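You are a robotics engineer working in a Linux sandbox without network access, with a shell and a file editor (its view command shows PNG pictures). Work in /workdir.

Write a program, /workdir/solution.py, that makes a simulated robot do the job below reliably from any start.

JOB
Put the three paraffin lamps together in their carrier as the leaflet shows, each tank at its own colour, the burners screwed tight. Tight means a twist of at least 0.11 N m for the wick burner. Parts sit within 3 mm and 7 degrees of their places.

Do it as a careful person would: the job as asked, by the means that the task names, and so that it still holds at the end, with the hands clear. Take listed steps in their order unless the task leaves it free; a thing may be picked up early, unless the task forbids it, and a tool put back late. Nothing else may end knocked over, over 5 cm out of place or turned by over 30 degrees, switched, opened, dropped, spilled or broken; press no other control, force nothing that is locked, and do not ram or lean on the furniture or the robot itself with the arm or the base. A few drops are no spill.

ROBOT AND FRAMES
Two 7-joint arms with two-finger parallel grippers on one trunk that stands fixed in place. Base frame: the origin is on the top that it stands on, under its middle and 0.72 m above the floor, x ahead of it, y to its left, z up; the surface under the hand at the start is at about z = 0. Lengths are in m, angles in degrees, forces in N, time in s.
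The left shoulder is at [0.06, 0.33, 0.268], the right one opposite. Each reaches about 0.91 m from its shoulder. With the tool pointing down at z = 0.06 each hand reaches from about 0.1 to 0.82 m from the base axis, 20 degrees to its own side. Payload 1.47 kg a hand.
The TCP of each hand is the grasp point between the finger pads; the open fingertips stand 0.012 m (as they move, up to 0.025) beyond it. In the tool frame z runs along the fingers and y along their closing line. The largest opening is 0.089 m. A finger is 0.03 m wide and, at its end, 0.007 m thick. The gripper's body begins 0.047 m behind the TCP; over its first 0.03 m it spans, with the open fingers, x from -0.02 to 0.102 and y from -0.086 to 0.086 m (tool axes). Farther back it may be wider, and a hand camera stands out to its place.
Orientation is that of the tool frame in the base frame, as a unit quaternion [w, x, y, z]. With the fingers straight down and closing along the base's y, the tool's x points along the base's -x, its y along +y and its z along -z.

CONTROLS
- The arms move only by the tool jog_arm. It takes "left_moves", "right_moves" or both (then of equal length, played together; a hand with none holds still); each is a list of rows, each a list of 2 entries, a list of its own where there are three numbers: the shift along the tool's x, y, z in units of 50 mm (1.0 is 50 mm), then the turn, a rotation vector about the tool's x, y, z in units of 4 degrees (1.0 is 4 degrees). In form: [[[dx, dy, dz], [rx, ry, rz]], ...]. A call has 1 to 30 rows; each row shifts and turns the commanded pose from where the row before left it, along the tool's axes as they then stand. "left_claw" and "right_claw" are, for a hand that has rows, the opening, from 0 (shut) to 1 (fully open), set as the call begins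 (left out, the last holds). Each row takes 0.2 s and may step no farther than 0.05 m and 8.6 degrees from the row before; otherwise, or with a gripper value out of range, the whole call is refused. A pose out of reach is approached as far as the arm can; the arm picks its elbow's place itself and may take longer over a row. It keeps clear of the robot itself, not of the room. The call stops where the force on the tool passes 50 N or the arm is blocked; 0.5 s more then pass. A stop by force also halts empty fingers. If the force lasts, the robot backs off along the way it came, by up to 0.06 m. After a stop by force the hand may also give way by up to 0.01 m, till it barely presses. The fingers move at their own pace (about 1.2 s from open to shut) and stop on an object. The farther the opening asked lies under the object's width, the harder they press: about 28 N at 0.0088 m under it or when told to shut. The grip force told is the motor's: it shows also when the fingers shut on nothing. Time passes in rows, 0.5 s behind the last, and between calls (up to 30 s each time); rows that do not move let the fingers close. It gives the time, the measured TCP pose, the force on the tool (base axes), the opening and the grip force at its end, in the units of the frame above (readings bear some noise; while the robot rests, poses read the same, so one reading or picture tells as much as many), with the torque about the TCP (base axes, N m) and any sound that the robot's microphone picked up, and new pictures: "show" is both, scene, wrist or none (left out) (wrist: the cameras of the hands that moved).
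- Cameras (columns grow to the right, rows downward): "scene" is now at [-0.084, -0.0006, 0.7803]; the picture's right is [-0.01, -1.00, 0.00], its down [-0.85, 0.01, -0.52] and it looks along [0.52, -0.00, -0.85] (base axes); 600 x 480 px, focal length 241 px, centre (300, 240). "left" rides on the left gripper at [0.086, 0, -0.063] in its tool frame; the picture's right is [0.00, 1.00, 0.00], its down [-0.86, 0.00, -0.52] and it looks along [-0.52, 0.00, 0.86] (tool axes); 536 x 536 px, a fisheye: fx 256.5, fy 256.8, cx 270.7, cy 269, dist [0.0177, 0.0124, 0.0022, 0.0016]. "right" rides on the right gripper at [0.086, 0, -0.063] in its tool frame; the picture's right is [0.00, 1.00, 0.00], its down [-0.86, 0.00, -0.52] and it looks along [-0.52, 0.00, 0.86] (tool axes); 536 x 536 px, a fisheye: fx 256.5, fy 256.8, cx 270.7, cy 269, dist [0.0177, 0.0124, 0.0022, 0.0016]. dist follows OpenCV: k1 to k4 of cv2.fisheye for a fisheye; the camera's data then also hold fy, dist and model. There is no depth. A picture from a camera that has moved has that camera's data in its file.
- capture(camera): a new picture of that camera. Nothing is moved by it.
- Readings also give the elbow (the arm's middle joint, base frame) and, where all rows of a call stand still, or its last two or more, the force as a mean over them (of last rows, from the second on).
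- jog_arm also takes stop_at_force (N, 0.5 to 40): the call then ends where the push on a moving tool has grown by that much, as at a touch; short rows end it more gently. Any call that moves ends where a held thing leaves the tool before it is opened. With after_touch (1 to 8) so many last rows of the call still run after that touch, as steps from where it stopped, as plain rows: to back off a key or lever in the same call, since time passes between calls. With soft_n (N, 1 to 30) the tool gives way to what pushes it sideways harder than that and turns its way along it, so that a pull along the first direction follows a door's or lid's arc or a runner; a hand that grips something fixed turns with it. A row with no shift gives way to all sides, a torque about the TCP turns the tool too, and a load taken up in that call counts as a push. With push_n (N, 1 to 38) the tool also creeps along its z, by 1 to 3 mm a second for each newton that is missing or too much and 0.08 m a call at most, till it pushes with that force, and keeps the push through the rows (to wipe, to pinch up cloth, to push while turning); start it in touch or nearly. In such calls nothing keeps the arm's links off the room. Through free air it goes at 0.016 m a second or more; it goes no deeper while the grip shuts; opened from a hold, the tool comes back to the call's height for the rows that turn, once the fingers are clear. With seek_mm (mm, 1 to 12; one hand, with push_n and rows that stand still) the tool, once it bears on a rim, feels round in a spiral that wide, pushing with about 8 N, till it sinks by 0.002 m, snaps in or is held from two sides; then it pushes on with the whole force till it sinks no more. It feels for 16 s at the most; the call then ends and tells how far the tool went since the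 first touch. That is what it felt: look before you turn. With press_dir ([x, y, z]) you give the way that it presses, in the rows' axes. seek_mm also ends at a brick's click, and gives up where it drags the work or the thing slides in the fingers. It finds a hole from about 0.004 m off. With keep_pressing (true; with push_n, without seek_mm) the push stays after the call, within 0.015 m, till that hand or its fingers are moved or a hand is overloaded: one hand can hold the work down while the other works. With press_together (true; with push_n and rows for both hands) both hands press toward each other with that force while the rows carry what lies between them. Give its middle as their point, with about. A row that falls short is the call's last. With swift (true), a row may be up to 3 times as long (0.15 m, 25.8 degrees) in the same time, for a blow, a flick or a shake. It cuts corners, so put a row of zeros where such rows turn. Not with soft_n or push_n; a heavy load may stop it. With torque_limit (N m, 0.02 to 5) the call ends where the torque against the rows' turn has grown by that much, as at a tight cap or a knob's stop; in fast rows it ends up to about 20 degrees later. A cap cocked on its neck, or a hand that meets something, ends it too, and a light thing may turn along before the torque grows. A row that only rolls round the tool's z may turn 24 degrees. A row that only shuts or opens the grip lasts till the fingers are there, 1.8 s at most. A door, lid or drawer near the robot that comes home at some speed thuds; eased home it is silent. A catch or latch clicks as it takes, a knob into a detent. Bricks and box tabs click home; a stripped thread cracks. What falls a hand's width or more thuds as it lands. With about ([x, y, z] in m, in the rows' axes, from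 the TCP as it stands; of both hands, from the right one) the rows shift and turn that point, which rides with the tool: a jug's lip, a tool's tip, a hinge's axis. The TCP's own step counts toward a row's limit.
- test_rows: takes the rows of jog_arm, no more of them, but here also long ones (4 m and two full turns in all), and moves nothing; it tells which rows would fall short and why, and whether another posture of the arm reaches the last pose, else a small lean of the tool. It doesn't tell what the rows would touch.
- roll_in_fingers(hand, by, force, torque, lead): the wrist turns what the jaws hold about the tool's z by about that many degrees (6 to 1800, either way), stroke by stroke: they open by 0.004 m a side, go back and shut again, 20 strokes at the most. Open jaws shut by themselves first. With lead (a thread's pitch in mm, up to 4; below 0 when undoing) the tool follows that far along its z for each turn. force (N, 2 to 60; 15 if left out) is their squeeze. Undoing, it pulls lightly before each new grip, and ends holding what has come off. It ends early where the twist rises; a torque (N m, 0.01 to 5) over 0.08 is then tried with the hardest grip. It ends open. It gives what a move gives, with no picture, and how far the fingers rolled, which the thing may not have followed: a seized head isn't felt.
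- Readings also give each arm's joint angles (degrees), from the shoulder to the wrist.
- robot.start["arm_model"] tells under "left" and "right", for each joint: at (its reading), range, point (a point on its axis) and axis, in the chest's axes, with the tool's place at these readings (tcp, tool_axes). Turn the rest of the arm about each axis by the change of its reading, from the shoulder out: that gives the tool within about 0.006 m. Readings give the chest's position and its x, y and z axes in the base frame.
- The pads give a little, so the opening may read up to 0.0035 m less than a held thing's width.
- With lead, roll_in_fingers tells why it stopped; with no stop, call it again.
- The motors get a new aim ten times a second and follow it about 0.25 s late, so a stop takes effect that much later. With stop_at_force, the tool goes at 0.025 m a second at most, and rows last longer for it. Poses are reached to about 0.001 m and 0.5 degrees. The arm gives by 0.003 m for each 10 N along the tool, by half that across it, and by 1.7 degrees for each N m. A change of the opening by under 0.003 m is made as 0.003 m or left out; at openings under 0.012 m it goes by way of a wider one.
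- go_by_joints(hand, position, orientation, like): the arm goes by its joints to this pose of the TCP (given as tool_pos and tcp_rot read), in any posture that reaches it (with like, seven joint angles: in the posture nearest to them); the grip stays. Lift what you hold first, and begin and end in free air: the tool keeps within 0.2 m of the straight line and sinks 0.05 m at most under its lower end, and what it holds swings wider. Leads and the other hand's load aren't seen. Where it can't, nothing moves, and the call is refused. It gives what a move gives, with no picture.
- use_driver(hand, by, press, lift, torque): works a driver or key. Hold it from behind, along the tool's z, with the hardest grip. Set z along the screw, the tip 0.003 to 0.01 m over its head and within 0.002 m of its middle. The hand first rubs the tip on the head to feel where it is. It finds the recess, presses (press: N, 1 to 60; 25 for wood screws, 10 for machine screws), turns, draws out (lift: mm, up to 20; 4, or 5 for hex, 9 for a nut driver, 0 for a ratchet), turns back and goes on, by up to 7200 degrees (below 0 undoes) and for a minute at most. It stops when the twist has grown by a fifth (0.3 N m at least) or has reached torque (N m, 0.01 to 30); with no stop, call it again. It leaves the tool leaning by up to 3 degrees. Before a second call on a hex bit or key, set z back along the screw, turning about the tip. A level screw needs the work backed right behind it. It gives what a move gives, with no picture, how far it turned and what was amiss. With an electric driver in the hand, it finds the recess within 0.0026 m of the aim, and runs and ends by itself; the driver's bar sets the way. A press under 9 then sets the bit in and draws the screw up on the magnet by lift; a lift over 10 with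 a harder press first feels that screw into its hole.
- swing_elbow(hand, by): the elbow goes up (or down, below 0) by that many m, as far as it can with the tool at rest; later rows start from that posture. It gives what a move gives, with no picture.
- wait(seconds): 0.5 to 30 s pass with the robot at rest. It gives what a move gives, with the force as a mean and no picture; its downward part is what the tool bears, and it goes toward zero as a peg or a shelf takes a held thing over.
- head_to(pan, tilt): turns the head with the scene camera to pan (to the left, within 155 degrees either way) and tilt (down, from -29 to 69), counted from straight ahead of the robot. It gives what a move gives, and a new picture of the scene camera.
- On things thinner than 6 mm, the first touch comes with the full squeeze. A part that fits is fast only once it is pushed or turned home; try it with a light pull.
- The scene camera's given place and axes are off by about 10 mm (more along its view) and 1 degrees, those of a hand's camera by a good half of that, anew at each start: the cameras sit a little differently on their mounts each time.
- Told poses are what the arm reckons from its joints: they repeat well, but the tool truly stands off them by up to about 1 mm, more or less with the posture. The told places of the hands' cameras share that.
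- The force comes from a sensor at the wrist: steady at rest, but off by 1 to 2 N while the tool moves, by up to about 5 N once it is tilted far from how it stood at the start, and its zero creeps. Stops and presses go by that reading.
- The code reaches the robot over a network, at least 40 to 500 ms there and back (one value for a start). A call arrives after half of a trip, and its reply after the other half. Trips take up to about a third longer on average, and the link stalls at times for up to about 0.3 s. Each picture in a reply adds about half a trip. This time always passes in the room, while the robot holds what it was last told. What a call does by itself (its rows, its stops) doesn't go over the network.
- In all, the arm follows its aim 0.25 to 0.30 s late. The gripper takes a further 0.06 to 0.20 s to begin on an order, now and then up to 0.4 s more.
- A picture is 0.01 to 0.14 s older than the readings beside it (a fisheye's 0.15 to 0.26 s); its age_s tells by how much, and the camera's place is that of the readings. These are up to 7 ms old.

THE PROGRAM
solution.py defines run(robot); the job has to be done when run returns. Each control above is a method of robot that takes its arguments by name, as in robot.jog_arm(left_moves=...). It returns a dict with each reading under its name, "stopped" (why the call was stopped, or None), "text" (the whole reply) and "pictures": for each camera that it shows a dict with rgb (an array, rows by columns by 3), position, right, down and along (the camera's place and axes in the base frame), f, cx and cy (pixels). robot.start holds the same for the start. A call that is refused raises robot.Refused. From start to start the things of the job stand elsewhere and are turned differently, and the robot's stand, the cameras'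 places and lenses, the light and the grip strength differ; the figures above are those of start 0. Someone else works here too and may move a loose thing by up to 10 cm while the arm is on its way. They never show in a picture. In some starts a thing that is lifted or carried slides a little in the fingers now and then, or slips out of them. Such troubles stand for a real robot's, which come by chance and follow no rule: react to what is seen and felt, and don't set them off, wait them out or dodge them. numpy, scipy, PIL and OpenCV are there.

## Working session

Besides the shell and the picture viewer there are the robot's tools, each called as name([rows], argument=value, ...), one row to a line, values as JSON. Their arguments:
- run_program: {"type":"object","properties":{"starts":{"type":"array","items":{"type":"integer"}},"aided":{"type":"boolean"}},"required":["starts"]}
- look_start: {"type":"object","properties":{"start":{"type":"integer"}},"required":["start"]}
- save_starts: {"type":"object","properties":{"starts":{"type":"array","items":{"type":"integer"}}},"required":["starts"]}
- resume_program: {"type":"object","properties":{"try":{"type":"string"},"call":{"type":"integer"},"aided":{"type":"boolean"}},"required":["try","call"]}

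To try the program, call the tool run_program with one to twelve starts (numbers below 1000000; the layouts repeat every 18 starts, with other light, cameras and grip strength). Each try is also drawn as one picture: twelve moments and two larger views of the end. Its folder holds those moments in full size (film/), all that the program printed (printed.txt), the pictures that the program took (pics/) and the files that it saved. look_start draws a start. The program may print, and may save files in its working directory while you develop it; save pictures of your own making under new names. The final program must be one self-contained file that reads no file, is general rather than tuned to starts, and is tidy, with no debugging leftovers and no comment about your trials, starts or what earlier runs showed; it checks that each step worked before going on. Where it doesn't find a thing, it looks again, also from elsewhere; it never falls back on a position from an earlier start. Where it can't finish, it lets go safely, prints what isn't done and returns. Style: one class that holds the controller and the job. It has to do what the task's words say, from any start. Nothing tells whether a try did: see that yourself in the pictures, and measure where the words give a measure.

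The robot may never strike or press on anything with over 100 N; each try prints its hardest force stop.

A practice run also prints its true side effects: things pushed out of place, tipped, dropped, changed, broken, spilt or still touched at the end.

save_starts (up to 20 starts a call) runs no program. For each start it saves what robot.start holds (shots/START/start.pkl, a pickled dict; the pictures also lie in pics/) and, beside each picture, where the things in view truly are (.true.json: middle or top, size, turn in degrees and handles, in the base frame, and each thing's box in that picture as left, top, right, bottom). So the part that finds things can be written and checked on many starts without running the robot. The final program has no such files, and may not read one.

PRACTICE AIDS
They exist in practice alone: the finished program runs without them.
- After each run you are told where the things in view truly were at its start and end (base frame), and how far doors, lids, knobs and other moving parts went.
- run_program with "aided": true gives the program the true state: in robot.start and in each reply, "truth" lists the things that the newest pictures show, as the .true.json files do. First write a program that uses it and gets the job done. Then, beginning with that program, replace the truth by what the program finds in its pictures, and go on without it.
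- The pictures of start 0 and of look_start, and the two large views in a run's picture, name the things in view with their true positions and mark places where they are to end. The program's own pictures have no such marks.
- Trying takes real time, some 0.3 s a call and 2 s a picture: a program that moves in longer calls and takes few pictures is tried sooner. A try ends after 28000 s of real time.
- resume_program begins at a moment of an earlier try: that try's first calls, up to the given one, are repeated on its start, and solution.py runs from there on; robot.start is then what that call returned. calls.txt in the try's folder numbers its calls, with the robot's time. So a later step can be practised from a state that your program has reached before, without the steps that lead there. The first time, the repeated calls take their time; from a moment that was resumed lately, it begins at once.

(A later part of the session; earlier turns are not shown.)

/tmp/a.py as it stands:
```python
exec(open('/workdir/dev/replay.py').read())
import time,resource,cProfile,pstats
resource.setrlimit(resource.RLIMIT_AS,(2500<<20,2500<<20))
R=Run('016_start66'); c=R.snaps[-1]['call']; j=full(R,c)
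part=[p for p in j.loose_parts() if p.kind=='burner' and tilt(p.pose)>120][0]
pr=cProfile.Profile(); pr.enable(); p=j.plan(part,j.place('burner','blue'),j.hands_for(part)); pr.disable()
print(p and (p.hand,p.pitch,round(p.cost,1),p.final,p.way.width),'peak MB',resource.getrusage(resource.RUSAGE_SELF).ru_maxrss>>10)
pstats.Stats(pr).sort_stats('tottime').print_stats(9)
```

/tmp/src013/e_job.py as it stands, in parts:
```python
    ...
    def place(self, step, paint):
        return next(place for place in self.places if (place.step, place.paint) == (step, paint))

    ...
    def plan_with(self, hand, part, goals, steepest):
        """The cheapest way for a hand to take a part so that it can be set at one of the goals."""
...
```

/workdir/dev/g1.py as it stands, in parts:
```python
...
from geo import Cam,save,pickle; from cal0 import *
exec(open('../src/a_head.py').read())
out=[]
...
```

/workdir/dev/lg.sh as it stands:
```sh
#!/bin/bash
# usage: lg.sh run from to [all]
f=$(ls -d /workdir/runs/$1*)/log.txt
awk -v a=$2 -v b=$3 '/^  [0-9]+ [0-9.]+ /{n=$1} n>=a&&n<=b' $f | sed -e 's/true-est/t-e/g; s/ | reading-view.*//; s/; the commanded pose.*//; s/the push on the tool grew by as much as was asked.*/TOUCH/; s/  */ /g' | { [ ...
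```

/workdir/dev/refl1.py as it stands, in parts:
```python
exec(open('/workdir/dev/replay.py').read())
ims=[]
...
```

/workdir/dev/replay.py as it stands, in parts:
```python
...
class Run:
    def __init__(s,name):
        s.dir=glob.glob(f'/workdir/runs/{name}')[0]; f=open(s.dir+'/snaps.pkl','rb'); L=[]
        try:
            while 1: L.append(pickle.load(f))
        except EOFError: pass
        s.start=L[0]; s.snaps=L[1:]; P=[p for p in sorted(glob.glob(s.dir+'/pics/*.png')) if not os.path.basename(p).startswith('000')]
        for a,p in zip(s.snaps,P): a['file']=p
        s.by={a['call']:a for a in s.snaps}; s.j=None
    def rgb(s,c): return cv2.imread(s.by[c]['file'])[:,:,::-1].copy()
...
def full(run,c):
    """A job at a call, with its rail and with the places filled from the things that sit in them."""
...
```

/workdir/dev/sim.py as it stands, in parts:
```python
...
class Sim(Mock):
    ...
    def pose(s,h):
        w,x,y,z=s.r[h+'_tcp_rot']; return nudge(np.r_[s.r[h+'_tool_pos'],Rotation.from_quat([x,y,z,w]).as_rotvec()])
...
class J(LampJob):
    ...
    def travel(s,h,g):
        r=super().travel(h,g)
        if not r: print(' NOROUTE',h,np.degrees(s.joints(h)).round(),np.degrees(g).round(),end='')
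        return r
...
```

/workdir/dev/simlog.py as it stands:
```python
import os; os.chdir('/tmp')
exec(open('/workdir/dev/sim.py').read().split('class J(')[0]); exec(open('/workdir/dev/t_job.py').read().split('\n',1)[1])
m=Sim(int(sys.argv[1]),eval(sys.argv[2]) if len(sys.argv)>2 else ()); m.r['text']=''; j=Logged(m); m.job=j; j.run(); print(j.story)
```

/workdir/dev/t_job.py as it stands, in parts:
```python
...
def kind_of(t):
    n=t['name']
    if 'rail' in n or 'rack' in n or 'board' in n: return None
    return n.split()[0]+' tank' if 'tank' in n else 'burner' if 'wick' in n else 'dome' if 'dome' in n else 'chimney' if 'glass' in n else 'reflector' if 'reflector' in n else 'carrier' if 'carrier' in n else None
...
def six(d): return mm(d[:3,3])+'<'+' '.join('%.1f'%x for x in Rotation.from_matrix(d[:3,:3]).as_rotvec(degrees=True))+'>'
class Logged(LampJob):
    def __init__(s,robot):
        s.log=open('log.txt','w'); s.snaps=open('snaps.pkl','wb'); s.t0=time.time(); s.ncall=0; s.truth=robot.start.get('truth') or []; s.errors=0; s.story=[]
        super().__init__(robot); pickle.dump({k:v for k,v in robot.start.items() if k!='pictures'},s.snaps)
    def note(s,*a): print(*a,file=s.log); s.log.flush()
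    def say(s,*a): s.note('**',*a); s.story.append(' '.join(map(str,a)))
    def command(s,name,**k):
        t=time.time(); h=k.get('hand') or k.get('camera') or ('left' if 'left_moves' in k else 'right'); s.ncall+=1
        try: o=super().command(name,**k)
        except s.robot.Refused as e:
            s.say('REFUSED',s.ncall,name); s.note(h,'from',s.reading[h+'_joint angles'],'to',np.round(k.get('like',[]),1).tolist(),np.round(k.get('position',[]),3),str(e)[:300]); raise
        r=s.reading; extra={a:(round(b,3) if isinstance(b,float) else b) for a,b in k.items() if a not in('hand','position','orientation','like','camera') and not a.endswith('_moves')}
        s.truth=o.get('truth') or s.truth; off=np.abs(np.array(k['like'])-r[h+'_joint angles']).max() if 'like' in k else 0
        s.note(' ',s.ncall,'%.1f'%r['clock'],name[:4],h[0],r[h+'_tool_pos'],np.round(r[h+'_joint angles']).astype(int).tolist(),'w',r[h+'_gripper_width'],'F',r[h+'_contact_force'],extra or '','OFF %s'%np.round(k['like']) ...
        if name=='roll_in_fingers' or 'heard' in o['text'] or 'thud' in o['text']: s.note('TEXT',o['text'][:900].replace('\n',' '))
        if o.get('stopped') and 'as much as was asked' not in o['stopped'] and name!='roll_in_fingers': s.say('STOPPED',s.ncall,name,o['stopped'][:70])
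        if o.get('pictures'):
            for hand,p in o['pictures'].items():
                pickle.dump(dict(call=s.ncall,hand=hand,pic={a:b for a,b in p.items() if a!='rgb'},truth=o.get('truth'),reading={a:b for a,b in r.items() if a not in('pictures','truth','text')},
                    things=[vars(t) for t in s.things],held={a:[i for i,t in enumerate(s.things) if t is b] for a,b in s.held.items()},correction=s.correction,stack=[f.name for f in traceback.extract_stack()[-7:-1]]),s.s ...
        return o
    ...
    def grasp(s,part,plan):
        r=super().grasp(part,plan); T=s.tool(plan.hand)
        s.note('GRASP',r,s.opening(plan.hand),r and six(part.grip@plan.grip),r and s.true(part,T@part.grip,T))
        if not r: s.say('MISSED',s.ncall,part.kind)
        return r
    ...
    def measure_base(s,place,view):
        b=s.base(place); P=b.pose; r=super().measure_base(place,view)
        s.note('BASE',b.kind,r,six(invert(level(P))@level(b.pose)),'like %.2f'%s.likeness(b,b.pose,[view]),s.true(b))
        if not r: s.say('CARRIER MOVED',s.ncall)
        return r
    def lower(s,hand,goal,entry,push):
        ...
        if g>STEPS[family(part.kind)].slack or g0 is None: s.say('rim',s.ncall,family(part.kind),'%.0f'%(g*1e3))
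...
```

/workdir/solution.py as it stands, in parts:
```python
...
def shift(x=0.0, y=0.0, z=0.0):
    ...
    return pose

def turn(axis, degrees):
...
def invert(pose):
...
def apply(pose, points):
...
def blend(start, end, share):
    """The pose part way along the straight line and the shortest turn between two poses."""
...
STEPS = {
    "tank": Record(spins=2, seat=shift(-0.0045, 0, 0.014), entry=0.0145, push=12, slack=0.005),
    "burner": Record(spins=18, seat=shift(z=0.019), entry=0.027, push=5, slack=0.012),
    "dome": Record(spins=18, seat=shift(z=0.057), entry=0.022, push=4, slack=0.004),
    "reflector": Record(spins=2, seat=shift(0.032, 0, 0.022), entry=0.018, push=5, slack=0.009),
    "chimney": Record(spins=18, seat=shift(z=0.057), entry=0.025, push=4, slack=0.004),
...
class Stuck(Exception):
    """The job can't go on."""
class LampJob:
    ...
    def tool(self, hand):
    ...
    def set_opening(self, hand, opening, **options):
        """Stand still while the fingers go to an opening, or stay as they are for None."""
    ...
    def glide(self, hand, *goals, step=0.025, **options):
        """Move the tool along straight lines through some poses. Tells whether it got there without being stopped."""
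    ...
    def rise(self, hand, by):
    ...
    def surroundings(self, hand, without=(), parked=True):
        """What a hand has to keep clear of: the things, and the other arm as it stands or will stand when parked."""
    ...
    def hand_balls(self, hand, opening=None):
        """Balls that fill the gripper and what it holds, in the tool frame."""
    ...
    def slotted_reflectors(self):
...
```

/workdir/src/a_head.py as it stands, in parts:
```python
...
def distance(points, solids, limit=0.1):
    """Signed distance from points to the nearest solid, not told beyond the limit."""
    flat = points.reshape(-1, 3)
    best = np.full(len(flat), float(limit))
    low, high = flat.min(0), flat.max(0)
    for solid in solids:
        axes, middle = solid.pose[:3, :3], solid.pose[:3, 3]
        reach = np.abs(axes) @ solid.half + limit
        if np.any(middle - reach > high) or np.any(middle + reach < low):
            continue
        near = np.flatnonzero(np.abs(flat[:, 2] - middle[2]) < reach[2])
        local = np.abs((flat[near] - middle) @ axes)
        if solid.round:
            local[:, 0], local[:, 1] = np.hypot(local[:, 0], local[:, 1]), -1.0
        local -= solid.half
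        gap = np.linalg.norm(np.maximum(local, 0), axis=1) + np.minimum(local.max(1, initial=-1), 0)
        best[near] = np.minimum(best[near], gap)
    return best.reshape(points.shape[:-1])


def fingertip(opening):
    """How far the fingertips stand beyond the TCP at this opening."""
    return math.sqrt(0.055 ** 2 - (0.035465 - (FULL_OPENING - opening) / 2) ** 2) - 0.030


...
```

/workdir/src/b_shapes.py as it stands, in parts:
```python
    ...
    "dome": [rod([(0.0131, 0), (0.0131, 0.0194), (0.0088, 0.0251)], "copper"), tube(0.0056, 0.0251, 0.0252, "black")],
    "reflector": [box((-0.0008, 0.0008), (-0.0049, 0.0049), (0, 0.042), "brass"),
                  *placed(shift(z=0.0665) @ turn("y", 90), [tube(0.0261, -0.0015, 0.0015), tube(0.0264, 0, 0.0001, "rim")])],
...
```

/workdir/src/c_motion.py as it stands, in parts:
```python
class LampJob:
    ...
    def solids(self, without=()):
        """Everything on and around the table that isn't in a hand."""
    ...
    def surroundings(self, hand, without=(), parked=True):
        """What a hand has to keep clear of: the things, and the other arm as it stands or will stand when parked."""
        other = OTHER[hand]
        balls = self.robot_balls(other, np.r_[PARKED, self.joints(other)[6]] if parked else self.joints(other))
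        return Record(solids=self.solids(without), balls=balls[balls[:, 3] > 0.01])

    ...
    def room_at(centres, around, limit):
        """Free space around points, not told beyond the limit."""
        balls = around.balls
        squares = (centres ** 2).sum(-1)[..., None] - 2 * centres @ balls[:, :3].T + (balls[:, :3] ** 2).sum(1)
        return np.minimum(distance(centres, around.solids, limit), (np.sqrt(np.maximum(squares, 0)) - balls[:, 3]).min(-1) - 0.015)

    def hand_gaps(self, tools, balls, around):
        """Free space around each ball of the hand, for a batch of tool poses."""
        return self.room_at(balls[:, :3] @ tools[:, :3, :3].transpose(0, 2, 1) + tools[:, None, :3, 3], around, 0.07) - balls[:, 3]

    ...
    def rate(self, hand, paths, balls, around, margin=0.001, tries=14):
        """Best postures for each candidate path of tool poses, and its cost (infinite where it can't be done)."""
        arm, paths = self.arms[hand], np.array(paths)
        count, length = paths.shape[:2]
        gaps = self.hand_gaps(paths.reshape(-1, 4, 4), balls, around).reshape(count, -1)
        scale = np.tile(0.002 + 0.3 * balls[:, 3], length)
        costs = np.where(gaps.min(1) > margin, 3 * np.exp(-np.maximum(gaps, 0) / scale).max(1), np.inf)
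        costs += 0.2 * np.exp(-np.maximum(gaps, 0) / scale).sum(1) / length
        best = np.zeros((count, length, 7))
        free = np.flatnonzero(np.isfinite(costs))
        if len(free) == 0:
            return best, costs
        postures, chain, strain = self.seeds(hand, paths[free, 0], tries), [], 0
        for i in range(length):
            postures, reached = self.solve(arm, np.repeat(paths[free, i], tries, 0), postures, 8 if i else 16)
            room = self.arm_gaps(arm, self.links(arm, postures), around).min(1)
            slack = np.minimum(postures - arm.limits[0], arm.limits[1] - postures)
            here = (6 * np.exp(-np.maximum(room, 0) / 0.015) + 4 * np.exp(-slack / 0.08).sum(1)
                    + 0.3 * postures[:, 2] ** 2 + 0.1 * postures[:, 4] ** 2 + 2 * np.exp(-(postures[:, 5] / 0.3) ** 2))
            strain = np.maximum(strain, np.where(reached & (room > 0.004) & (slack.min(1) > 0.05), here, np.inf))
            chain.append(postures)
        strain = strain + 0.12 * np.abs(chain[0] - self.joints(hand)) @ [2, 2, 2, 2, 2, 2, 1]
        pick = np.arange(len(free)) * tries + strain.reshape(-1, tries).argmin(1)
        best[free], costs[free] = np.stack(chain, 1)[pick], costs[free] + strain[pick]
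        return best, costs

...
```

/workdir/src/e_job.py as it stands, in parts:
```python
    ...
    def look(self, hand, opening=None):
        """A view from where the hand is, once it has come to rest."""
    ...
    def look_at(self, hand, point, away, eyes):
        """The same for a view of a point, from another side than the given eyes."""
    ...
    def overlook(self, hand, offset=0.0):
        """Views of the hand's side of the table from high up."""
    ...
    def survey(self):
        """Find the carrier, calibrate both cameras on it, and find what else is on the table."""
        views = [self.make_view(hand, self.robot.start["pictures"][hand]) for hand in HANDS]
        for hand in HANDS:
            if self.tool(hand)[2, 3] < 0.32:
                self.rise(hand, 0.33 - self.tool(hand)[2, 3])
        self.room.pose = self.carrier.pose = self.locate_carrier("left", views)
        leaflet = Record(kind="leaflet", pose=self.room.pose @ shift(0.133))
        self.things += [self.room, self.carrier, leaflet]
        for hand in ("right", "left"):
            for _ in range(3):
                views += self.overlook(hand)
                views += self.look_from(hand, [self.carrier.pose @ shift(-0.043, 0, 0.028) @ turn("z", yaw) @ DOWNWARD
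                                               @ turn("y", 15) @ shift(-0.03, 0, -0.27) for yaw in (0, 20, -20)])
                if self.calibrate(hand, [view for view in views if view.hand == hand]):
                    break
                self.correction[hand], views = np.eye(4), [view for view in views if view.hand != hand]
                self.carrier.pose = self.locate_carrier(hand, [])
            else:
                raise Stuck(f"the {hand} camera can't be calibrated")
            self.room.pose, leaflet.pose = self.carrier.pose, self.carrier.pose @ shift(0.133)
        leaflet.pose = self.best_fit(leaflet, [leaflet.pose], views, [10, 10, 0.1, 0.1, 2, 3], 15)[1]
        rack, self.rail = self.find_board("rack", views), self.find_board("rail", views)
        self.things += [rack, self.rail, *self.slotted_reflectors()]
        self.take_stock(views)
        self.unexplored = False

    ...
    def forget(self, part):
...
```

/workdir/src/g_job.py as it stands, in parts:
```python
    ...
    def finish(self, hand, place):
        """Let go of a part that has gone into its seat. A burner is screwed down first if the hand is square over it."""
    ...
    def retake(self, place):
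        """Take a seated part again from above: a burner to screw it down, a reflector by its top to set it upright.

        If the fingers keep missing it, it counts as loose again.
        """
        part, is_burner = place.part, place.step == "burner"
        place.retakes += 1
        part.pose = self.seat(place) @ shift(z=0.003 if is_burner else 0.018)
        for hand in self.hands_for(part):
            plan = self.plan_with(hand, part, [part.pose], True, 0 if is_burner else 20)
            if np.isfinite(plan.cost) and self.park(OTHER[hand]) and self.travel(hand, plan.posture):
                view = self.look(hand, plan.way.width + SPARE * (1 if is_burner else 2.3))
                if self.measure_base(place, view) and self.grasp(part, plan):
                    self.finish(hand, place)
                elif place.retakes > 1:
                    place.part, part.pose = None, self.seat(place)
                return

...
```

```bash
cd /workdir; export OMP_NUM_THREADS=1 OPENBLAS_NUM_THREADS=1; python3 - <<'EOF'
p='src/a_head.py'; s=open(p).read()
old=s[s.index("    flat = points.reshape(-1, 3)\n    best = np.full(len(flat)"):s.index("def fingertip")]
new='''    flat = np.ascontiguousarray(points.reshape(-1, 3).T, np.float32)
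    best = np.full(flat.shape[1], float(limit))
    poses, halves = np.array([solid.pose for solid in solids]), np.array([solid.half for solid in solids])
    middles, reaches = poses[:, :3, 3], np.einsum("nab,nb->na", np.abs(poses[:, :3, :3]), halves) + limit
    for i in np.flatnonzero(np.all((middles - reaches < flat.max(1)) & (middles + reaches > flat.min(1)), 1)):
        offsets = flat - np.float32(middles[i, :, None])
        near = np.flatnonzero(np.all(np.abs(offsets) < np.float32(reaches[i, :, None]), 0))
        local = np.abs(poses[i, :3, :3].T @ offsets[:, near])
        if solids[i].round:
            local[0], local[1] = np.hypot(local[0], local[1]), -1.0
        local -= halves[i, :, None]
        best[near] = np.minimum(best[near], np.linalg.norm(np.maximum(local, 0), axis=0) + np.minimum(local.max(0), 0))
    return best.reshape(points.shape[:-1])


'''
s=s.replace(old,new); open(p,'w').write(s)
p='src/c_motion.py'; s=open(p).read()
old=s[s.index("        balls = around.balls\n"):s.index("    def hand_gaps")]
new='''        room, flat = distance(centres, around.solids, limit), centres.reshape(-1, 3).T.copy()
        outside = np.linalg.norm(around.balls[:, :3] - np.clip(around.balls[:, :3], flat.min(1), flat.max(1)), axis=1)
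        for ball in around.balls[outside < around.balls[:, 3] + limit]:
            room = np.minimum(room, np.linalg.norm(flat - ball[:3, None], axis=0).reshape(room.shape) - ball[3])
        return room

'''
s=s.replace(old,new)
s=s.replace("        return Record(solids=self.solids(without), balls=balls[balls[:, 3] > 0.01])","        return Record(solids=self.solids(without), balls=balls[balls[:, 3] > 0.01] + [0, 0, 0, 0.015])")
old=s[s.index("        count, length = paths.shape[:2]\n"):s.index("        postures, chain, strain = self.seeds")]
new='''        count, length = paths.shape[:2]
        if count > 100:
            halves = [self.rate(hand, half, balls, around, margin, tries) for half in np.array_split(paths, 2)]
            return [np.concatenate(results) for results in zip(*halves)]
        best, costs, free = np.zeros((count, length, 7)), np.full(count, np.inf), np.arange(count)
        for tested in (balls[balls[:, 3] > 0.01], balls):
            gaps = self.hand_gaps(paths[free].reshape(-1, 4, 4), tested, around).reshape(len(free), -1)
            free, gaps = free[gaps.min(1) > margin], gaps[gaps.min(1) > margin]
            if len(free) == 0:
                return best, costs
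        closeness = np.exp(-gaps / np.tile(0.002 + 0.3 * balls[:, 3], length))
        costs[free] = 3 * closeness.max(1) + 0.2 * closeness.sum(1) / length
'''
s=s.replace(old,new); open(p,'w').write(s)
EOF
python3 /tmp/a.py 2>&1 | cut -c1-130 | grep -v '^$'
```

```text
('left', -100, np.float64(20.8), False, 0.0422) peak MB 157
         2905450 function calls (2905326 primitive calls) in 8.549 seconds
   Ordered by: internal time
   List reduced from 237 to 9 due to restriction <9>
   ncalls  tottime  percall  cumtime  percall filename:lineno(function)
      953    1.263    0.001    2.119    0.002 <string>:100(distance)
     5013    0.946    0.000    1.223    0.000 <string>:497(links)
    10102    0.792    0.000    0.792    0.000 {built-in method numpy._core._multiarray_umath.c_einsum}
   114118    0.725    0.000    0.725    0.000 {method 'reduce' of 'numpy.ufunc' objects}
      412    0.532    0.001    3.641    0.009 <string>:506(solve)
      412    0.343    0.001    2.065    0.005 <string>:578(arm_gaps)
```

```bash
cd /workdir; W=150 dev/lg.sh 016_start65 636 817 | grep -E 'IDENT|GRASP|PLAN|LOWER|HELD|\*\*' | sed 's/reflector/R/; s/cpu.*//' | head -60; awk '/^  [0-9]+ [0-9.]+ /{n=$1} (n>=643&&n<=646)||(n>=718&&n<=721)||(n>=729&&n<=734)' runs/016_start65/log.txt | grep -E '^  [0-9]' | cut -c1-190 | sed 's/, / /g'
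```

```text
** -> 637 {}
PLAN R [ 0.245 -0.213 0.002] tilt 90 ('left', 'pitch', -90, 'cost 25.6', False, 'w52') 
IDENT R 0.32 t-e [-0.0 0.8 5.5] tilt 95/90.0 yaw -104/-106.8
PLAN R [ 0.243 -0.213 0.002] tilt 90 ('left', 'pitch', -90, 'cost 21.9', False, 'w52') 
GRASP False 0.0621 False False
** MISSED 646 R
PLAN R [ 0.323 -0.502 0.002] tilt 90 ('right', 'pitch', 70, 'cost 30.0', True, 'w52') 
IDENT R 0.01 t-e [-55.8 265.3 0.5] tilt 90/90.0 yaw -47/-45.3
** SEARCH 656 {'R': 1}
** -> 710 {'R': 1}
PLAN R [ 0.243 -0.213 0.002] tilt 90 ('left', 'pitch', 90, 'cost 27.2', False, 'w52') 
IDENT R 0.34 t-e [-1.3 -0.0 3.5] tilt 93/90.0 yaw -95/-87.5
PLAN R [ 0.242 -0.212 0.002] tilt 90 ('left', 'pitch', 90, 'cost 22.1', False, 'w52') 
GRASP False 0.0621 False False
** MISSED 721 R
PLAN R [ 0.242 -0.212 0.002] tilt 90 ('left', 'pitch', -90, 'cost 28.4', False, 'w52') 
IDENT R 0.31 t-e [0.5 0.1 2.5] tilt 93/90.0 yaw -110/-95.8
PLAN R [ 0.238 -0.193 0.002] tilt 90 ('left', 'pitch', 90, 'cost 22.9', False, 'w52') 
IDENT R 0.35 t-e [0.7 0.8 2.5] tilt 93/90.0 yaw -110/-104.5
PLAN R [ 0.237 -0.194 0.002] tilt 90 ('left', 'pitch', 90, 'cost 22.9', False, 'w52') 
GRASP True 0.0541 [0.1 0.0 -1.3]<0.0 0.1 0.0> t-e [0.2 -0.5 -2.5] tilt 92/90.0 yaw -110/-18.8
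** STOPPED 734 go_by_joints stopped (left hand): the held thing left the tool
** NOROUTE 734 left
** LOST 735 R
** SEARCH 736 {'R': 2}
** -> 742 {}
PLAN R [ 0.133 -0.125 0.002] tilt 90 ('left', 'pitch', -50, 'cost 20.3', True, 'w52') 
IDENT R 0.39 t-e [0.5 -0.3 0.5] tilt 90/90.0 yaw 81/-267.7
PLAN R [ 0.133 -0.125 0.002] tilt 90 ('left', 'pitch', -50, 'cost 20.1', True, 'w52') 
GRASP True 0.0528 [0.6 0.0 0.9]<0.0 0.3 0.0> t-e [0.6 0.1 -0.1] tilt 90/90.0 yaw 81/-9.1
** DROP 749 R [ 0.07 -0.11 0.06]
** LOST 752 R
** SEARCH 753 {'R': 1}
** -> 758 {}
PLAN R [ 0.109 -0.12 0.002] tilt 90 ('left', 'pitch', -50, 'cost 20.1', True, 'w52') 
IDENT R 0.37 t-e [0.8 -0.6 0.5] tilt 90/90.0 yaw 82/-103.8
PLAN R [ 0.109 -0.12 0.002] tilt 90 ('left', 'pitch', -50, 'cost 19.5', True, 'w52') 
GRASP True 0.0528 [0.6 0.0 0.8]<0.0 0.1 0.0> t-e [-0.3 0.1 -0.9] tilt 90/90.0 yaw 81/-188.6
HELD R prior: t-e [0.5 0.2 -1.0] tilt 0/0.1 yaw 90/-89.9 | moved [-0.3 0.0 0.2] foot [-0.3 0.0 0.2] like 0.16
LOWER R gap 0.2 off [-0.4 -0.5] t-e [-1.2 0.2 0.3] tilt 2/0.1 yaw 90/-89.9
PLAN R [ 0.265 -0.234 0.002] tilt 90 None 
** NOPLAN 774 R
IDENT R 0.37 t-e [0.7 -0.3 0.5] tilt 90/90.0 yaw -49/-40.1
PLAN R [ 0.264 -0.233 0.002] tilt 90 ('right', 'pitch', -90, 'cost 25.8', False, 'w52') 
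IDENT R 0.39 t-e [0.8 -0.2 0.5] tilt 90/90.0 yaw -49/-226.9
PLAN R [ 0.264 -0.233 0.002] tilt 90 ('right', 'pitch', -90, 'cost 24.8', False, 'w52') 
GRASP False 0.0616 False False
** MISSED 792 R
PLAN R [ 0.264 -0.233 0.002] tilt 90 ('right', 'pitch', 90, 'cost 25.3', False, 'w52') 
IDENT R 0.33 t-e [0.5 -0.2 0.5] tilt 90/90.0 yaw -52/-50.4
PLAN R [ 0.263 -0.23 0.002] tilt 90 None 
** NOPLAN 798 R
PLAN R [ 0.263 -0.23 0.002] tilt 90 ('left', 'pitch', 70, 'cost 28.7', True, 'w52') 
IDENT R 0.41 t-e [0.2 0.5 0.5] tilt 90/90.0 yaw -52/-22.0
PLAN R [ 0.263 -0.231 0.002] tilt 90 ('left', 'pitch', 70, 'cost 24.8', True, 'w52') 
GRASP False 0.0627 False False
** MISSED 810 R
PLAN R [ 0.263 -0.231 0.002] tilt 90 ('left', 'pitch', -70, 'cost 28.3', True, 'w52') 
IDENT R 0.36 t-e [-0.5 0.2 0.5] tilt 90/90.0 yaw -52/-266.6
PLAN R [ 0.264 -0.23 0.002] tilt 90 ('left', 'pitch', -70, 'cost 24.9', True, 'w52') 
  643 1609.1 jog_ l [0.2311 -0.2118 0.0269] [64 34 9 105 -7 41 65] w 0.0637 F [0.5 -1.2 5.6] {'stop_at_force': 8}   
  644 1611.1 jog_ l [0.2298 -0.2143 0.0307] [65 34 9 105 -8 41 65] w 0.0 F [-0.7 -2.9 9.9] {'left_claw': 0.0}   
  645 1613.6 jog_ l [0.2295 -0.2143 0.0306] [65 34 9 105 -8 41 66] w 0.0621 F [1.4 -0.8 0.5] {'left_claw': 0.699}   
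  646 1615.0 jog_ l [0.2329 -0.2052 0.0768] [63 29 10 104 -6 48 64] w 0.0621 F [1.6 -0.5 0.4]    
  718 1774.3 jog_ l [0.2299 -0.2125 0.0243] [63 35 11 104 -9 41 -104] w 0.0624 F [1.1 0.0 3.4] {'stop_at_force': 8}   
  719 1777.2 jog_ l [0.2307 -0.2176 0.0328] [63 35 11 103 -10 42 -104] w 0.0237 F [1.1 -5.5 13.6] {'left_claw': 0.0}   
  720 1780.6 jog_ l [0.2303 -0.2205 0.0373] [63 35 11 103 -10 43 -103] w 0.0621 F [1.6 -0.6 0.7] {'left_claw': 0.699}   
  721 1781.8 jog_ l [0.2295 -0.203 0.0702] [61 29 13 106 -8 46 -104] w 0.0621 F [1.5 -0.4 1.1]    
  729 1807.4 jog_ l [0.2256 -0.1895 0.0844] [58 25 16 110 -10 46 -121] w 0.0621 F [1.6 -0.5 1.0] {'show': 'wrist' 'left_claw': 0.699}   
  730 1814.1 jog_ l [0.2259 -0.1899 0.0226] [60 32 13 110 -11 39 -119] w 0.0621 F [1.6 -0.7 1.2] {'stop_at_force': 8}   
  731 1816.1 jog_ l [0.2256 -0.1902 0.0235] [60 32 13 110 -11 39 -119] w 0.0541 F [1.5 -0.5 1.4] {'left_claw': 0.0}   
  732 1817.5 jog_ l [0.2255 -0.1893 0.0781] [58 26 16 110 -10 46 -120] w 0.0536 F [1.8 -0.6 0.9]    
  733 1820.4 go_b l [0.1573 -0.1154 0.2184] [64 -2 13 121 0 61 -42] w 0.0536 F [1.7 -0.9 0.8]    
  734 1824.0 go_b l [0.1333 -0.1677 0.076] [63 20 19 120 -9 42 86] w 0.0208 F [1.4 -0.6 1.4]   stopped (left hand): the held thing left the tool; the commanded pose is now the meas
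```

```bash
cd /workdir; export OMP_NUM_THREADS=1 OPENBLAS_NUM_THREADS=1; python3 - <<'EOF'
p='src/e_job.py'; s=open(p).read()
s=s.replace("""        self.things += [self.room, self.carrier, leaflet]
        for hand in ("right", "left"):
""","""        self.things += [self.room, self.carrier, leaflet]
        too_near = -0.47 - (invert(self.room.pose) @ self.tool("right"))[1, 3]
        if too_near > 0:
            self.glide("right", shift(*too_near * self.room.pose[:3, 1]) @ self.tool("right"))
        for hand in ("right", "left"):
""")
open(p,'w').write(s)
p='src/g_job.py'; s=open(p).read()
s=s.replace("""                if self.measure_base(place, view) and self.grasp(part, plan):
                    self.finish(hand, place)
""","""                if self.measure_base(place, view) and self.grasp(part, plan):
                    if not is_burner:
                        self.lower(hand, part.pose, -0.003, STEPS[place.step].push)
                    self.finish(hand, place)
""")
open(p,'w').write(s)
p='dev/t_job.py'; s=open(p).read()
s=s.replace("            for hand,p in o['pictures'].items():\n","            for hand,p in o['pictures'].items():\n                cv2.imwrite('p%04d.png'%s.ncall,np.ascontiguousarray(p['rgb'][:,:,::-1]))\n")
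s=s.replace("pickle.dump({k:v for k,v in robot.start.items() if k!='pictures'},s.snaps)","pickle.dump(robot.start,s.snaps)")
s=s.replace("        t=time.time(); h=k.get('hand')","        if s.reading.get('clock',0)>s.limit: s.limit=1e9; raise Stuck('time')\n        t=time.time(); h=k.get('hand')")
s=s.replace("class Logged(LampJob):\n","class Logged(LampJob):\n    limit=1500\n")
open(p,'w').write(s)
p='dev/replay.py'; s=open(p).read()
s=s.replace("        for a,p in zip(s.snaps,P): a['file']=p\n","        for a in s.snaps: a['file']=s.dir+'/p%04d.png'%a['call']\n")
open(p,'w').write(s)
EOF
cat > dev/t_drop.py <<'EOF'
class Collect(Logged):
    def run(s):
        dice=np.random.default_rng(int(np.sum(s.robot.start['pictures']['left']['rgb'],dtype=np.int64)))
        s.survey(); s.note('MARK survey',s.ncall)
        s.things=[t for t in s.things if t.kind!='reflector']; s.rail.pose=shift(*(s.carrier.pose[:3,3]+[0.04,-0.402,0]))
        s.look_at('right',apply(s.rail.pose,[0,0,0.05]),0.2,[])
        T=[t['centre'] for t in s.truth if kind_of(t)=='reflector']
        if len(T)==3: s.rail.pose=shift(*(np.mean(T,0)*[1,1,0]+[0.001,0,0]))
        parts=s.slotted_reflectors(); s.things+=parts; h='right'
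        for k,part in enumerate([parts[i] for i in dice.permutation(3)]):
            plan=s.plan_with(h,part,[part.pose],True)
            if not np.isfinite(plan.cost) or not s.travel(h,plan.posture): continue
            s.look(h,0.014)
            if not s.grasp(part,plan): continue
            if k==2: s.rise(h,dice.uniform(0.018,0.05))
            else:
                s.rise(h,0.09); P=s.tool(h); G=shift(*dice.uniform(0.1,0.75)*(s.carrier.pose-P)[:2,3],0.01)@P@turn('z',dice.uniform(-60,60))
                if s.hand_gaps(np.array([blend(P,G,a) for a in np.linspace(0.1,1,10)]),s.hand_balls(h),s.surroundings(h)).min()>0.005: s.glide(h,G)
            s.set_opening(h,0.02); s.forget(part); s.held[h]=None; s.rise(h,0.05); s.set_opening(h,0.06); at=s.tool(h)[:3,3]; s.note('MARK drop',s.ncall,at.tolist())
            V=[]; s.unexplored=True
            for _ in range(3): V+=s.look_at(h,np.r_[at[:2],0.02],0.2,[v.pose[:3,3] for v in V])
            s.unexplored=False
            T=[t for t in s.truth if kind_of(t)=='reflector' and t['tilt']>20]
            if T:
                t=min(T,key=lambda t:np.linalg.norm(t['centre']-at)); s.note('MARK close',s.ncall,t); V=[]; s.story.append(str((t['centre'],t['tilt'])))
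                for _ in range(2): V+=s.look_at(h,np.array(t['centre']),0.09,[v.pose[:3,3] for v in V])
        s.note('MARK overlook',s.ncall); s.overlook(h,0.05)
def run(robot):
    j=Collect(robot)
    try: j.run()
    finally: print('real',round(time.time()-j.t0),'sim',j.reading['clock'],'calls',j.ncall,'; '.join(j.story)[:300])
EOF
cat > /tmp/sc.py <<'EOF'
import sys
exec(open('/workdir/dev/sim.py').read().split('class J(')[0]); exec(open('/workdir/dev/t_job.py').read().split('\n',1)[1]); exec(open('/workdir/dev/t_drop.py').read())
m=Sim(24); m.r['text']=''; j=Collect(m); m.job=j; j.run(); print(j.story,j.ncall)
EOF
cd /tmp/w1 2>/dev/null || { mkdir /tmp/w1; cd /tmp/w1; }; python3 /tmp/sc.py; grep -E 'MARK|GRASP' log.txt; head -4 log.txt | cut -c1-120; cd /workdir; cat src/[a-z]_*.py dev/t_job.py dev/t_drop.py > solution.py
```

```text
[] 116
MARK survey 52
GRASP True 0.003 [0.0 0.0 0.0]<0.0 0.0 0.0> unseen
MARK drop 65 [0.29982662327878373, -0.48692518013079017, 0.2324832488118015]
GRASP True 0.003 [0.0 0.0 0.0]<0.0 -0.0 0.0> unseen
MARK drop 82 [0.3139476635718952, -0.2548990723013436, 0.2424832488118015]
GRASP True 0.003 [-0.0 0.0 0.0]<0.0 0.0 0.0> unseen
MARK drop 98 [0.21182662327878382, -0.48978714652738686, 0.19077573098568984]
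MARK overlook 105
  1 0.0 jog_ l [0.3883, -0.0518, 0.33] [44, 5, 6, 94, 0, 81, -130] w 0.0888 F [0.0, 0.0, 0.0]    
  2 0.0 jog_ r [0.1866, -0.7101, 0.33] [-74, -15, 2, 116, 1, 79, 108] w 0.0888 F [0.0, 0.0, 0.0]    
  3 0.0 jog_ r [0.1863976239766335, -0.5788189194079925, 0.33] [-72, -40, 6, 134, 4, 85, 112] w 0.0888 F [0.0, 0.0, 0.0]
  4 0.0 go_b l [0.4813483668977522, 0.13087036846947103, 0.45752608944851] [67, -2, -41, 81, 0, 95, -130] w 0.0888 F [0.
```

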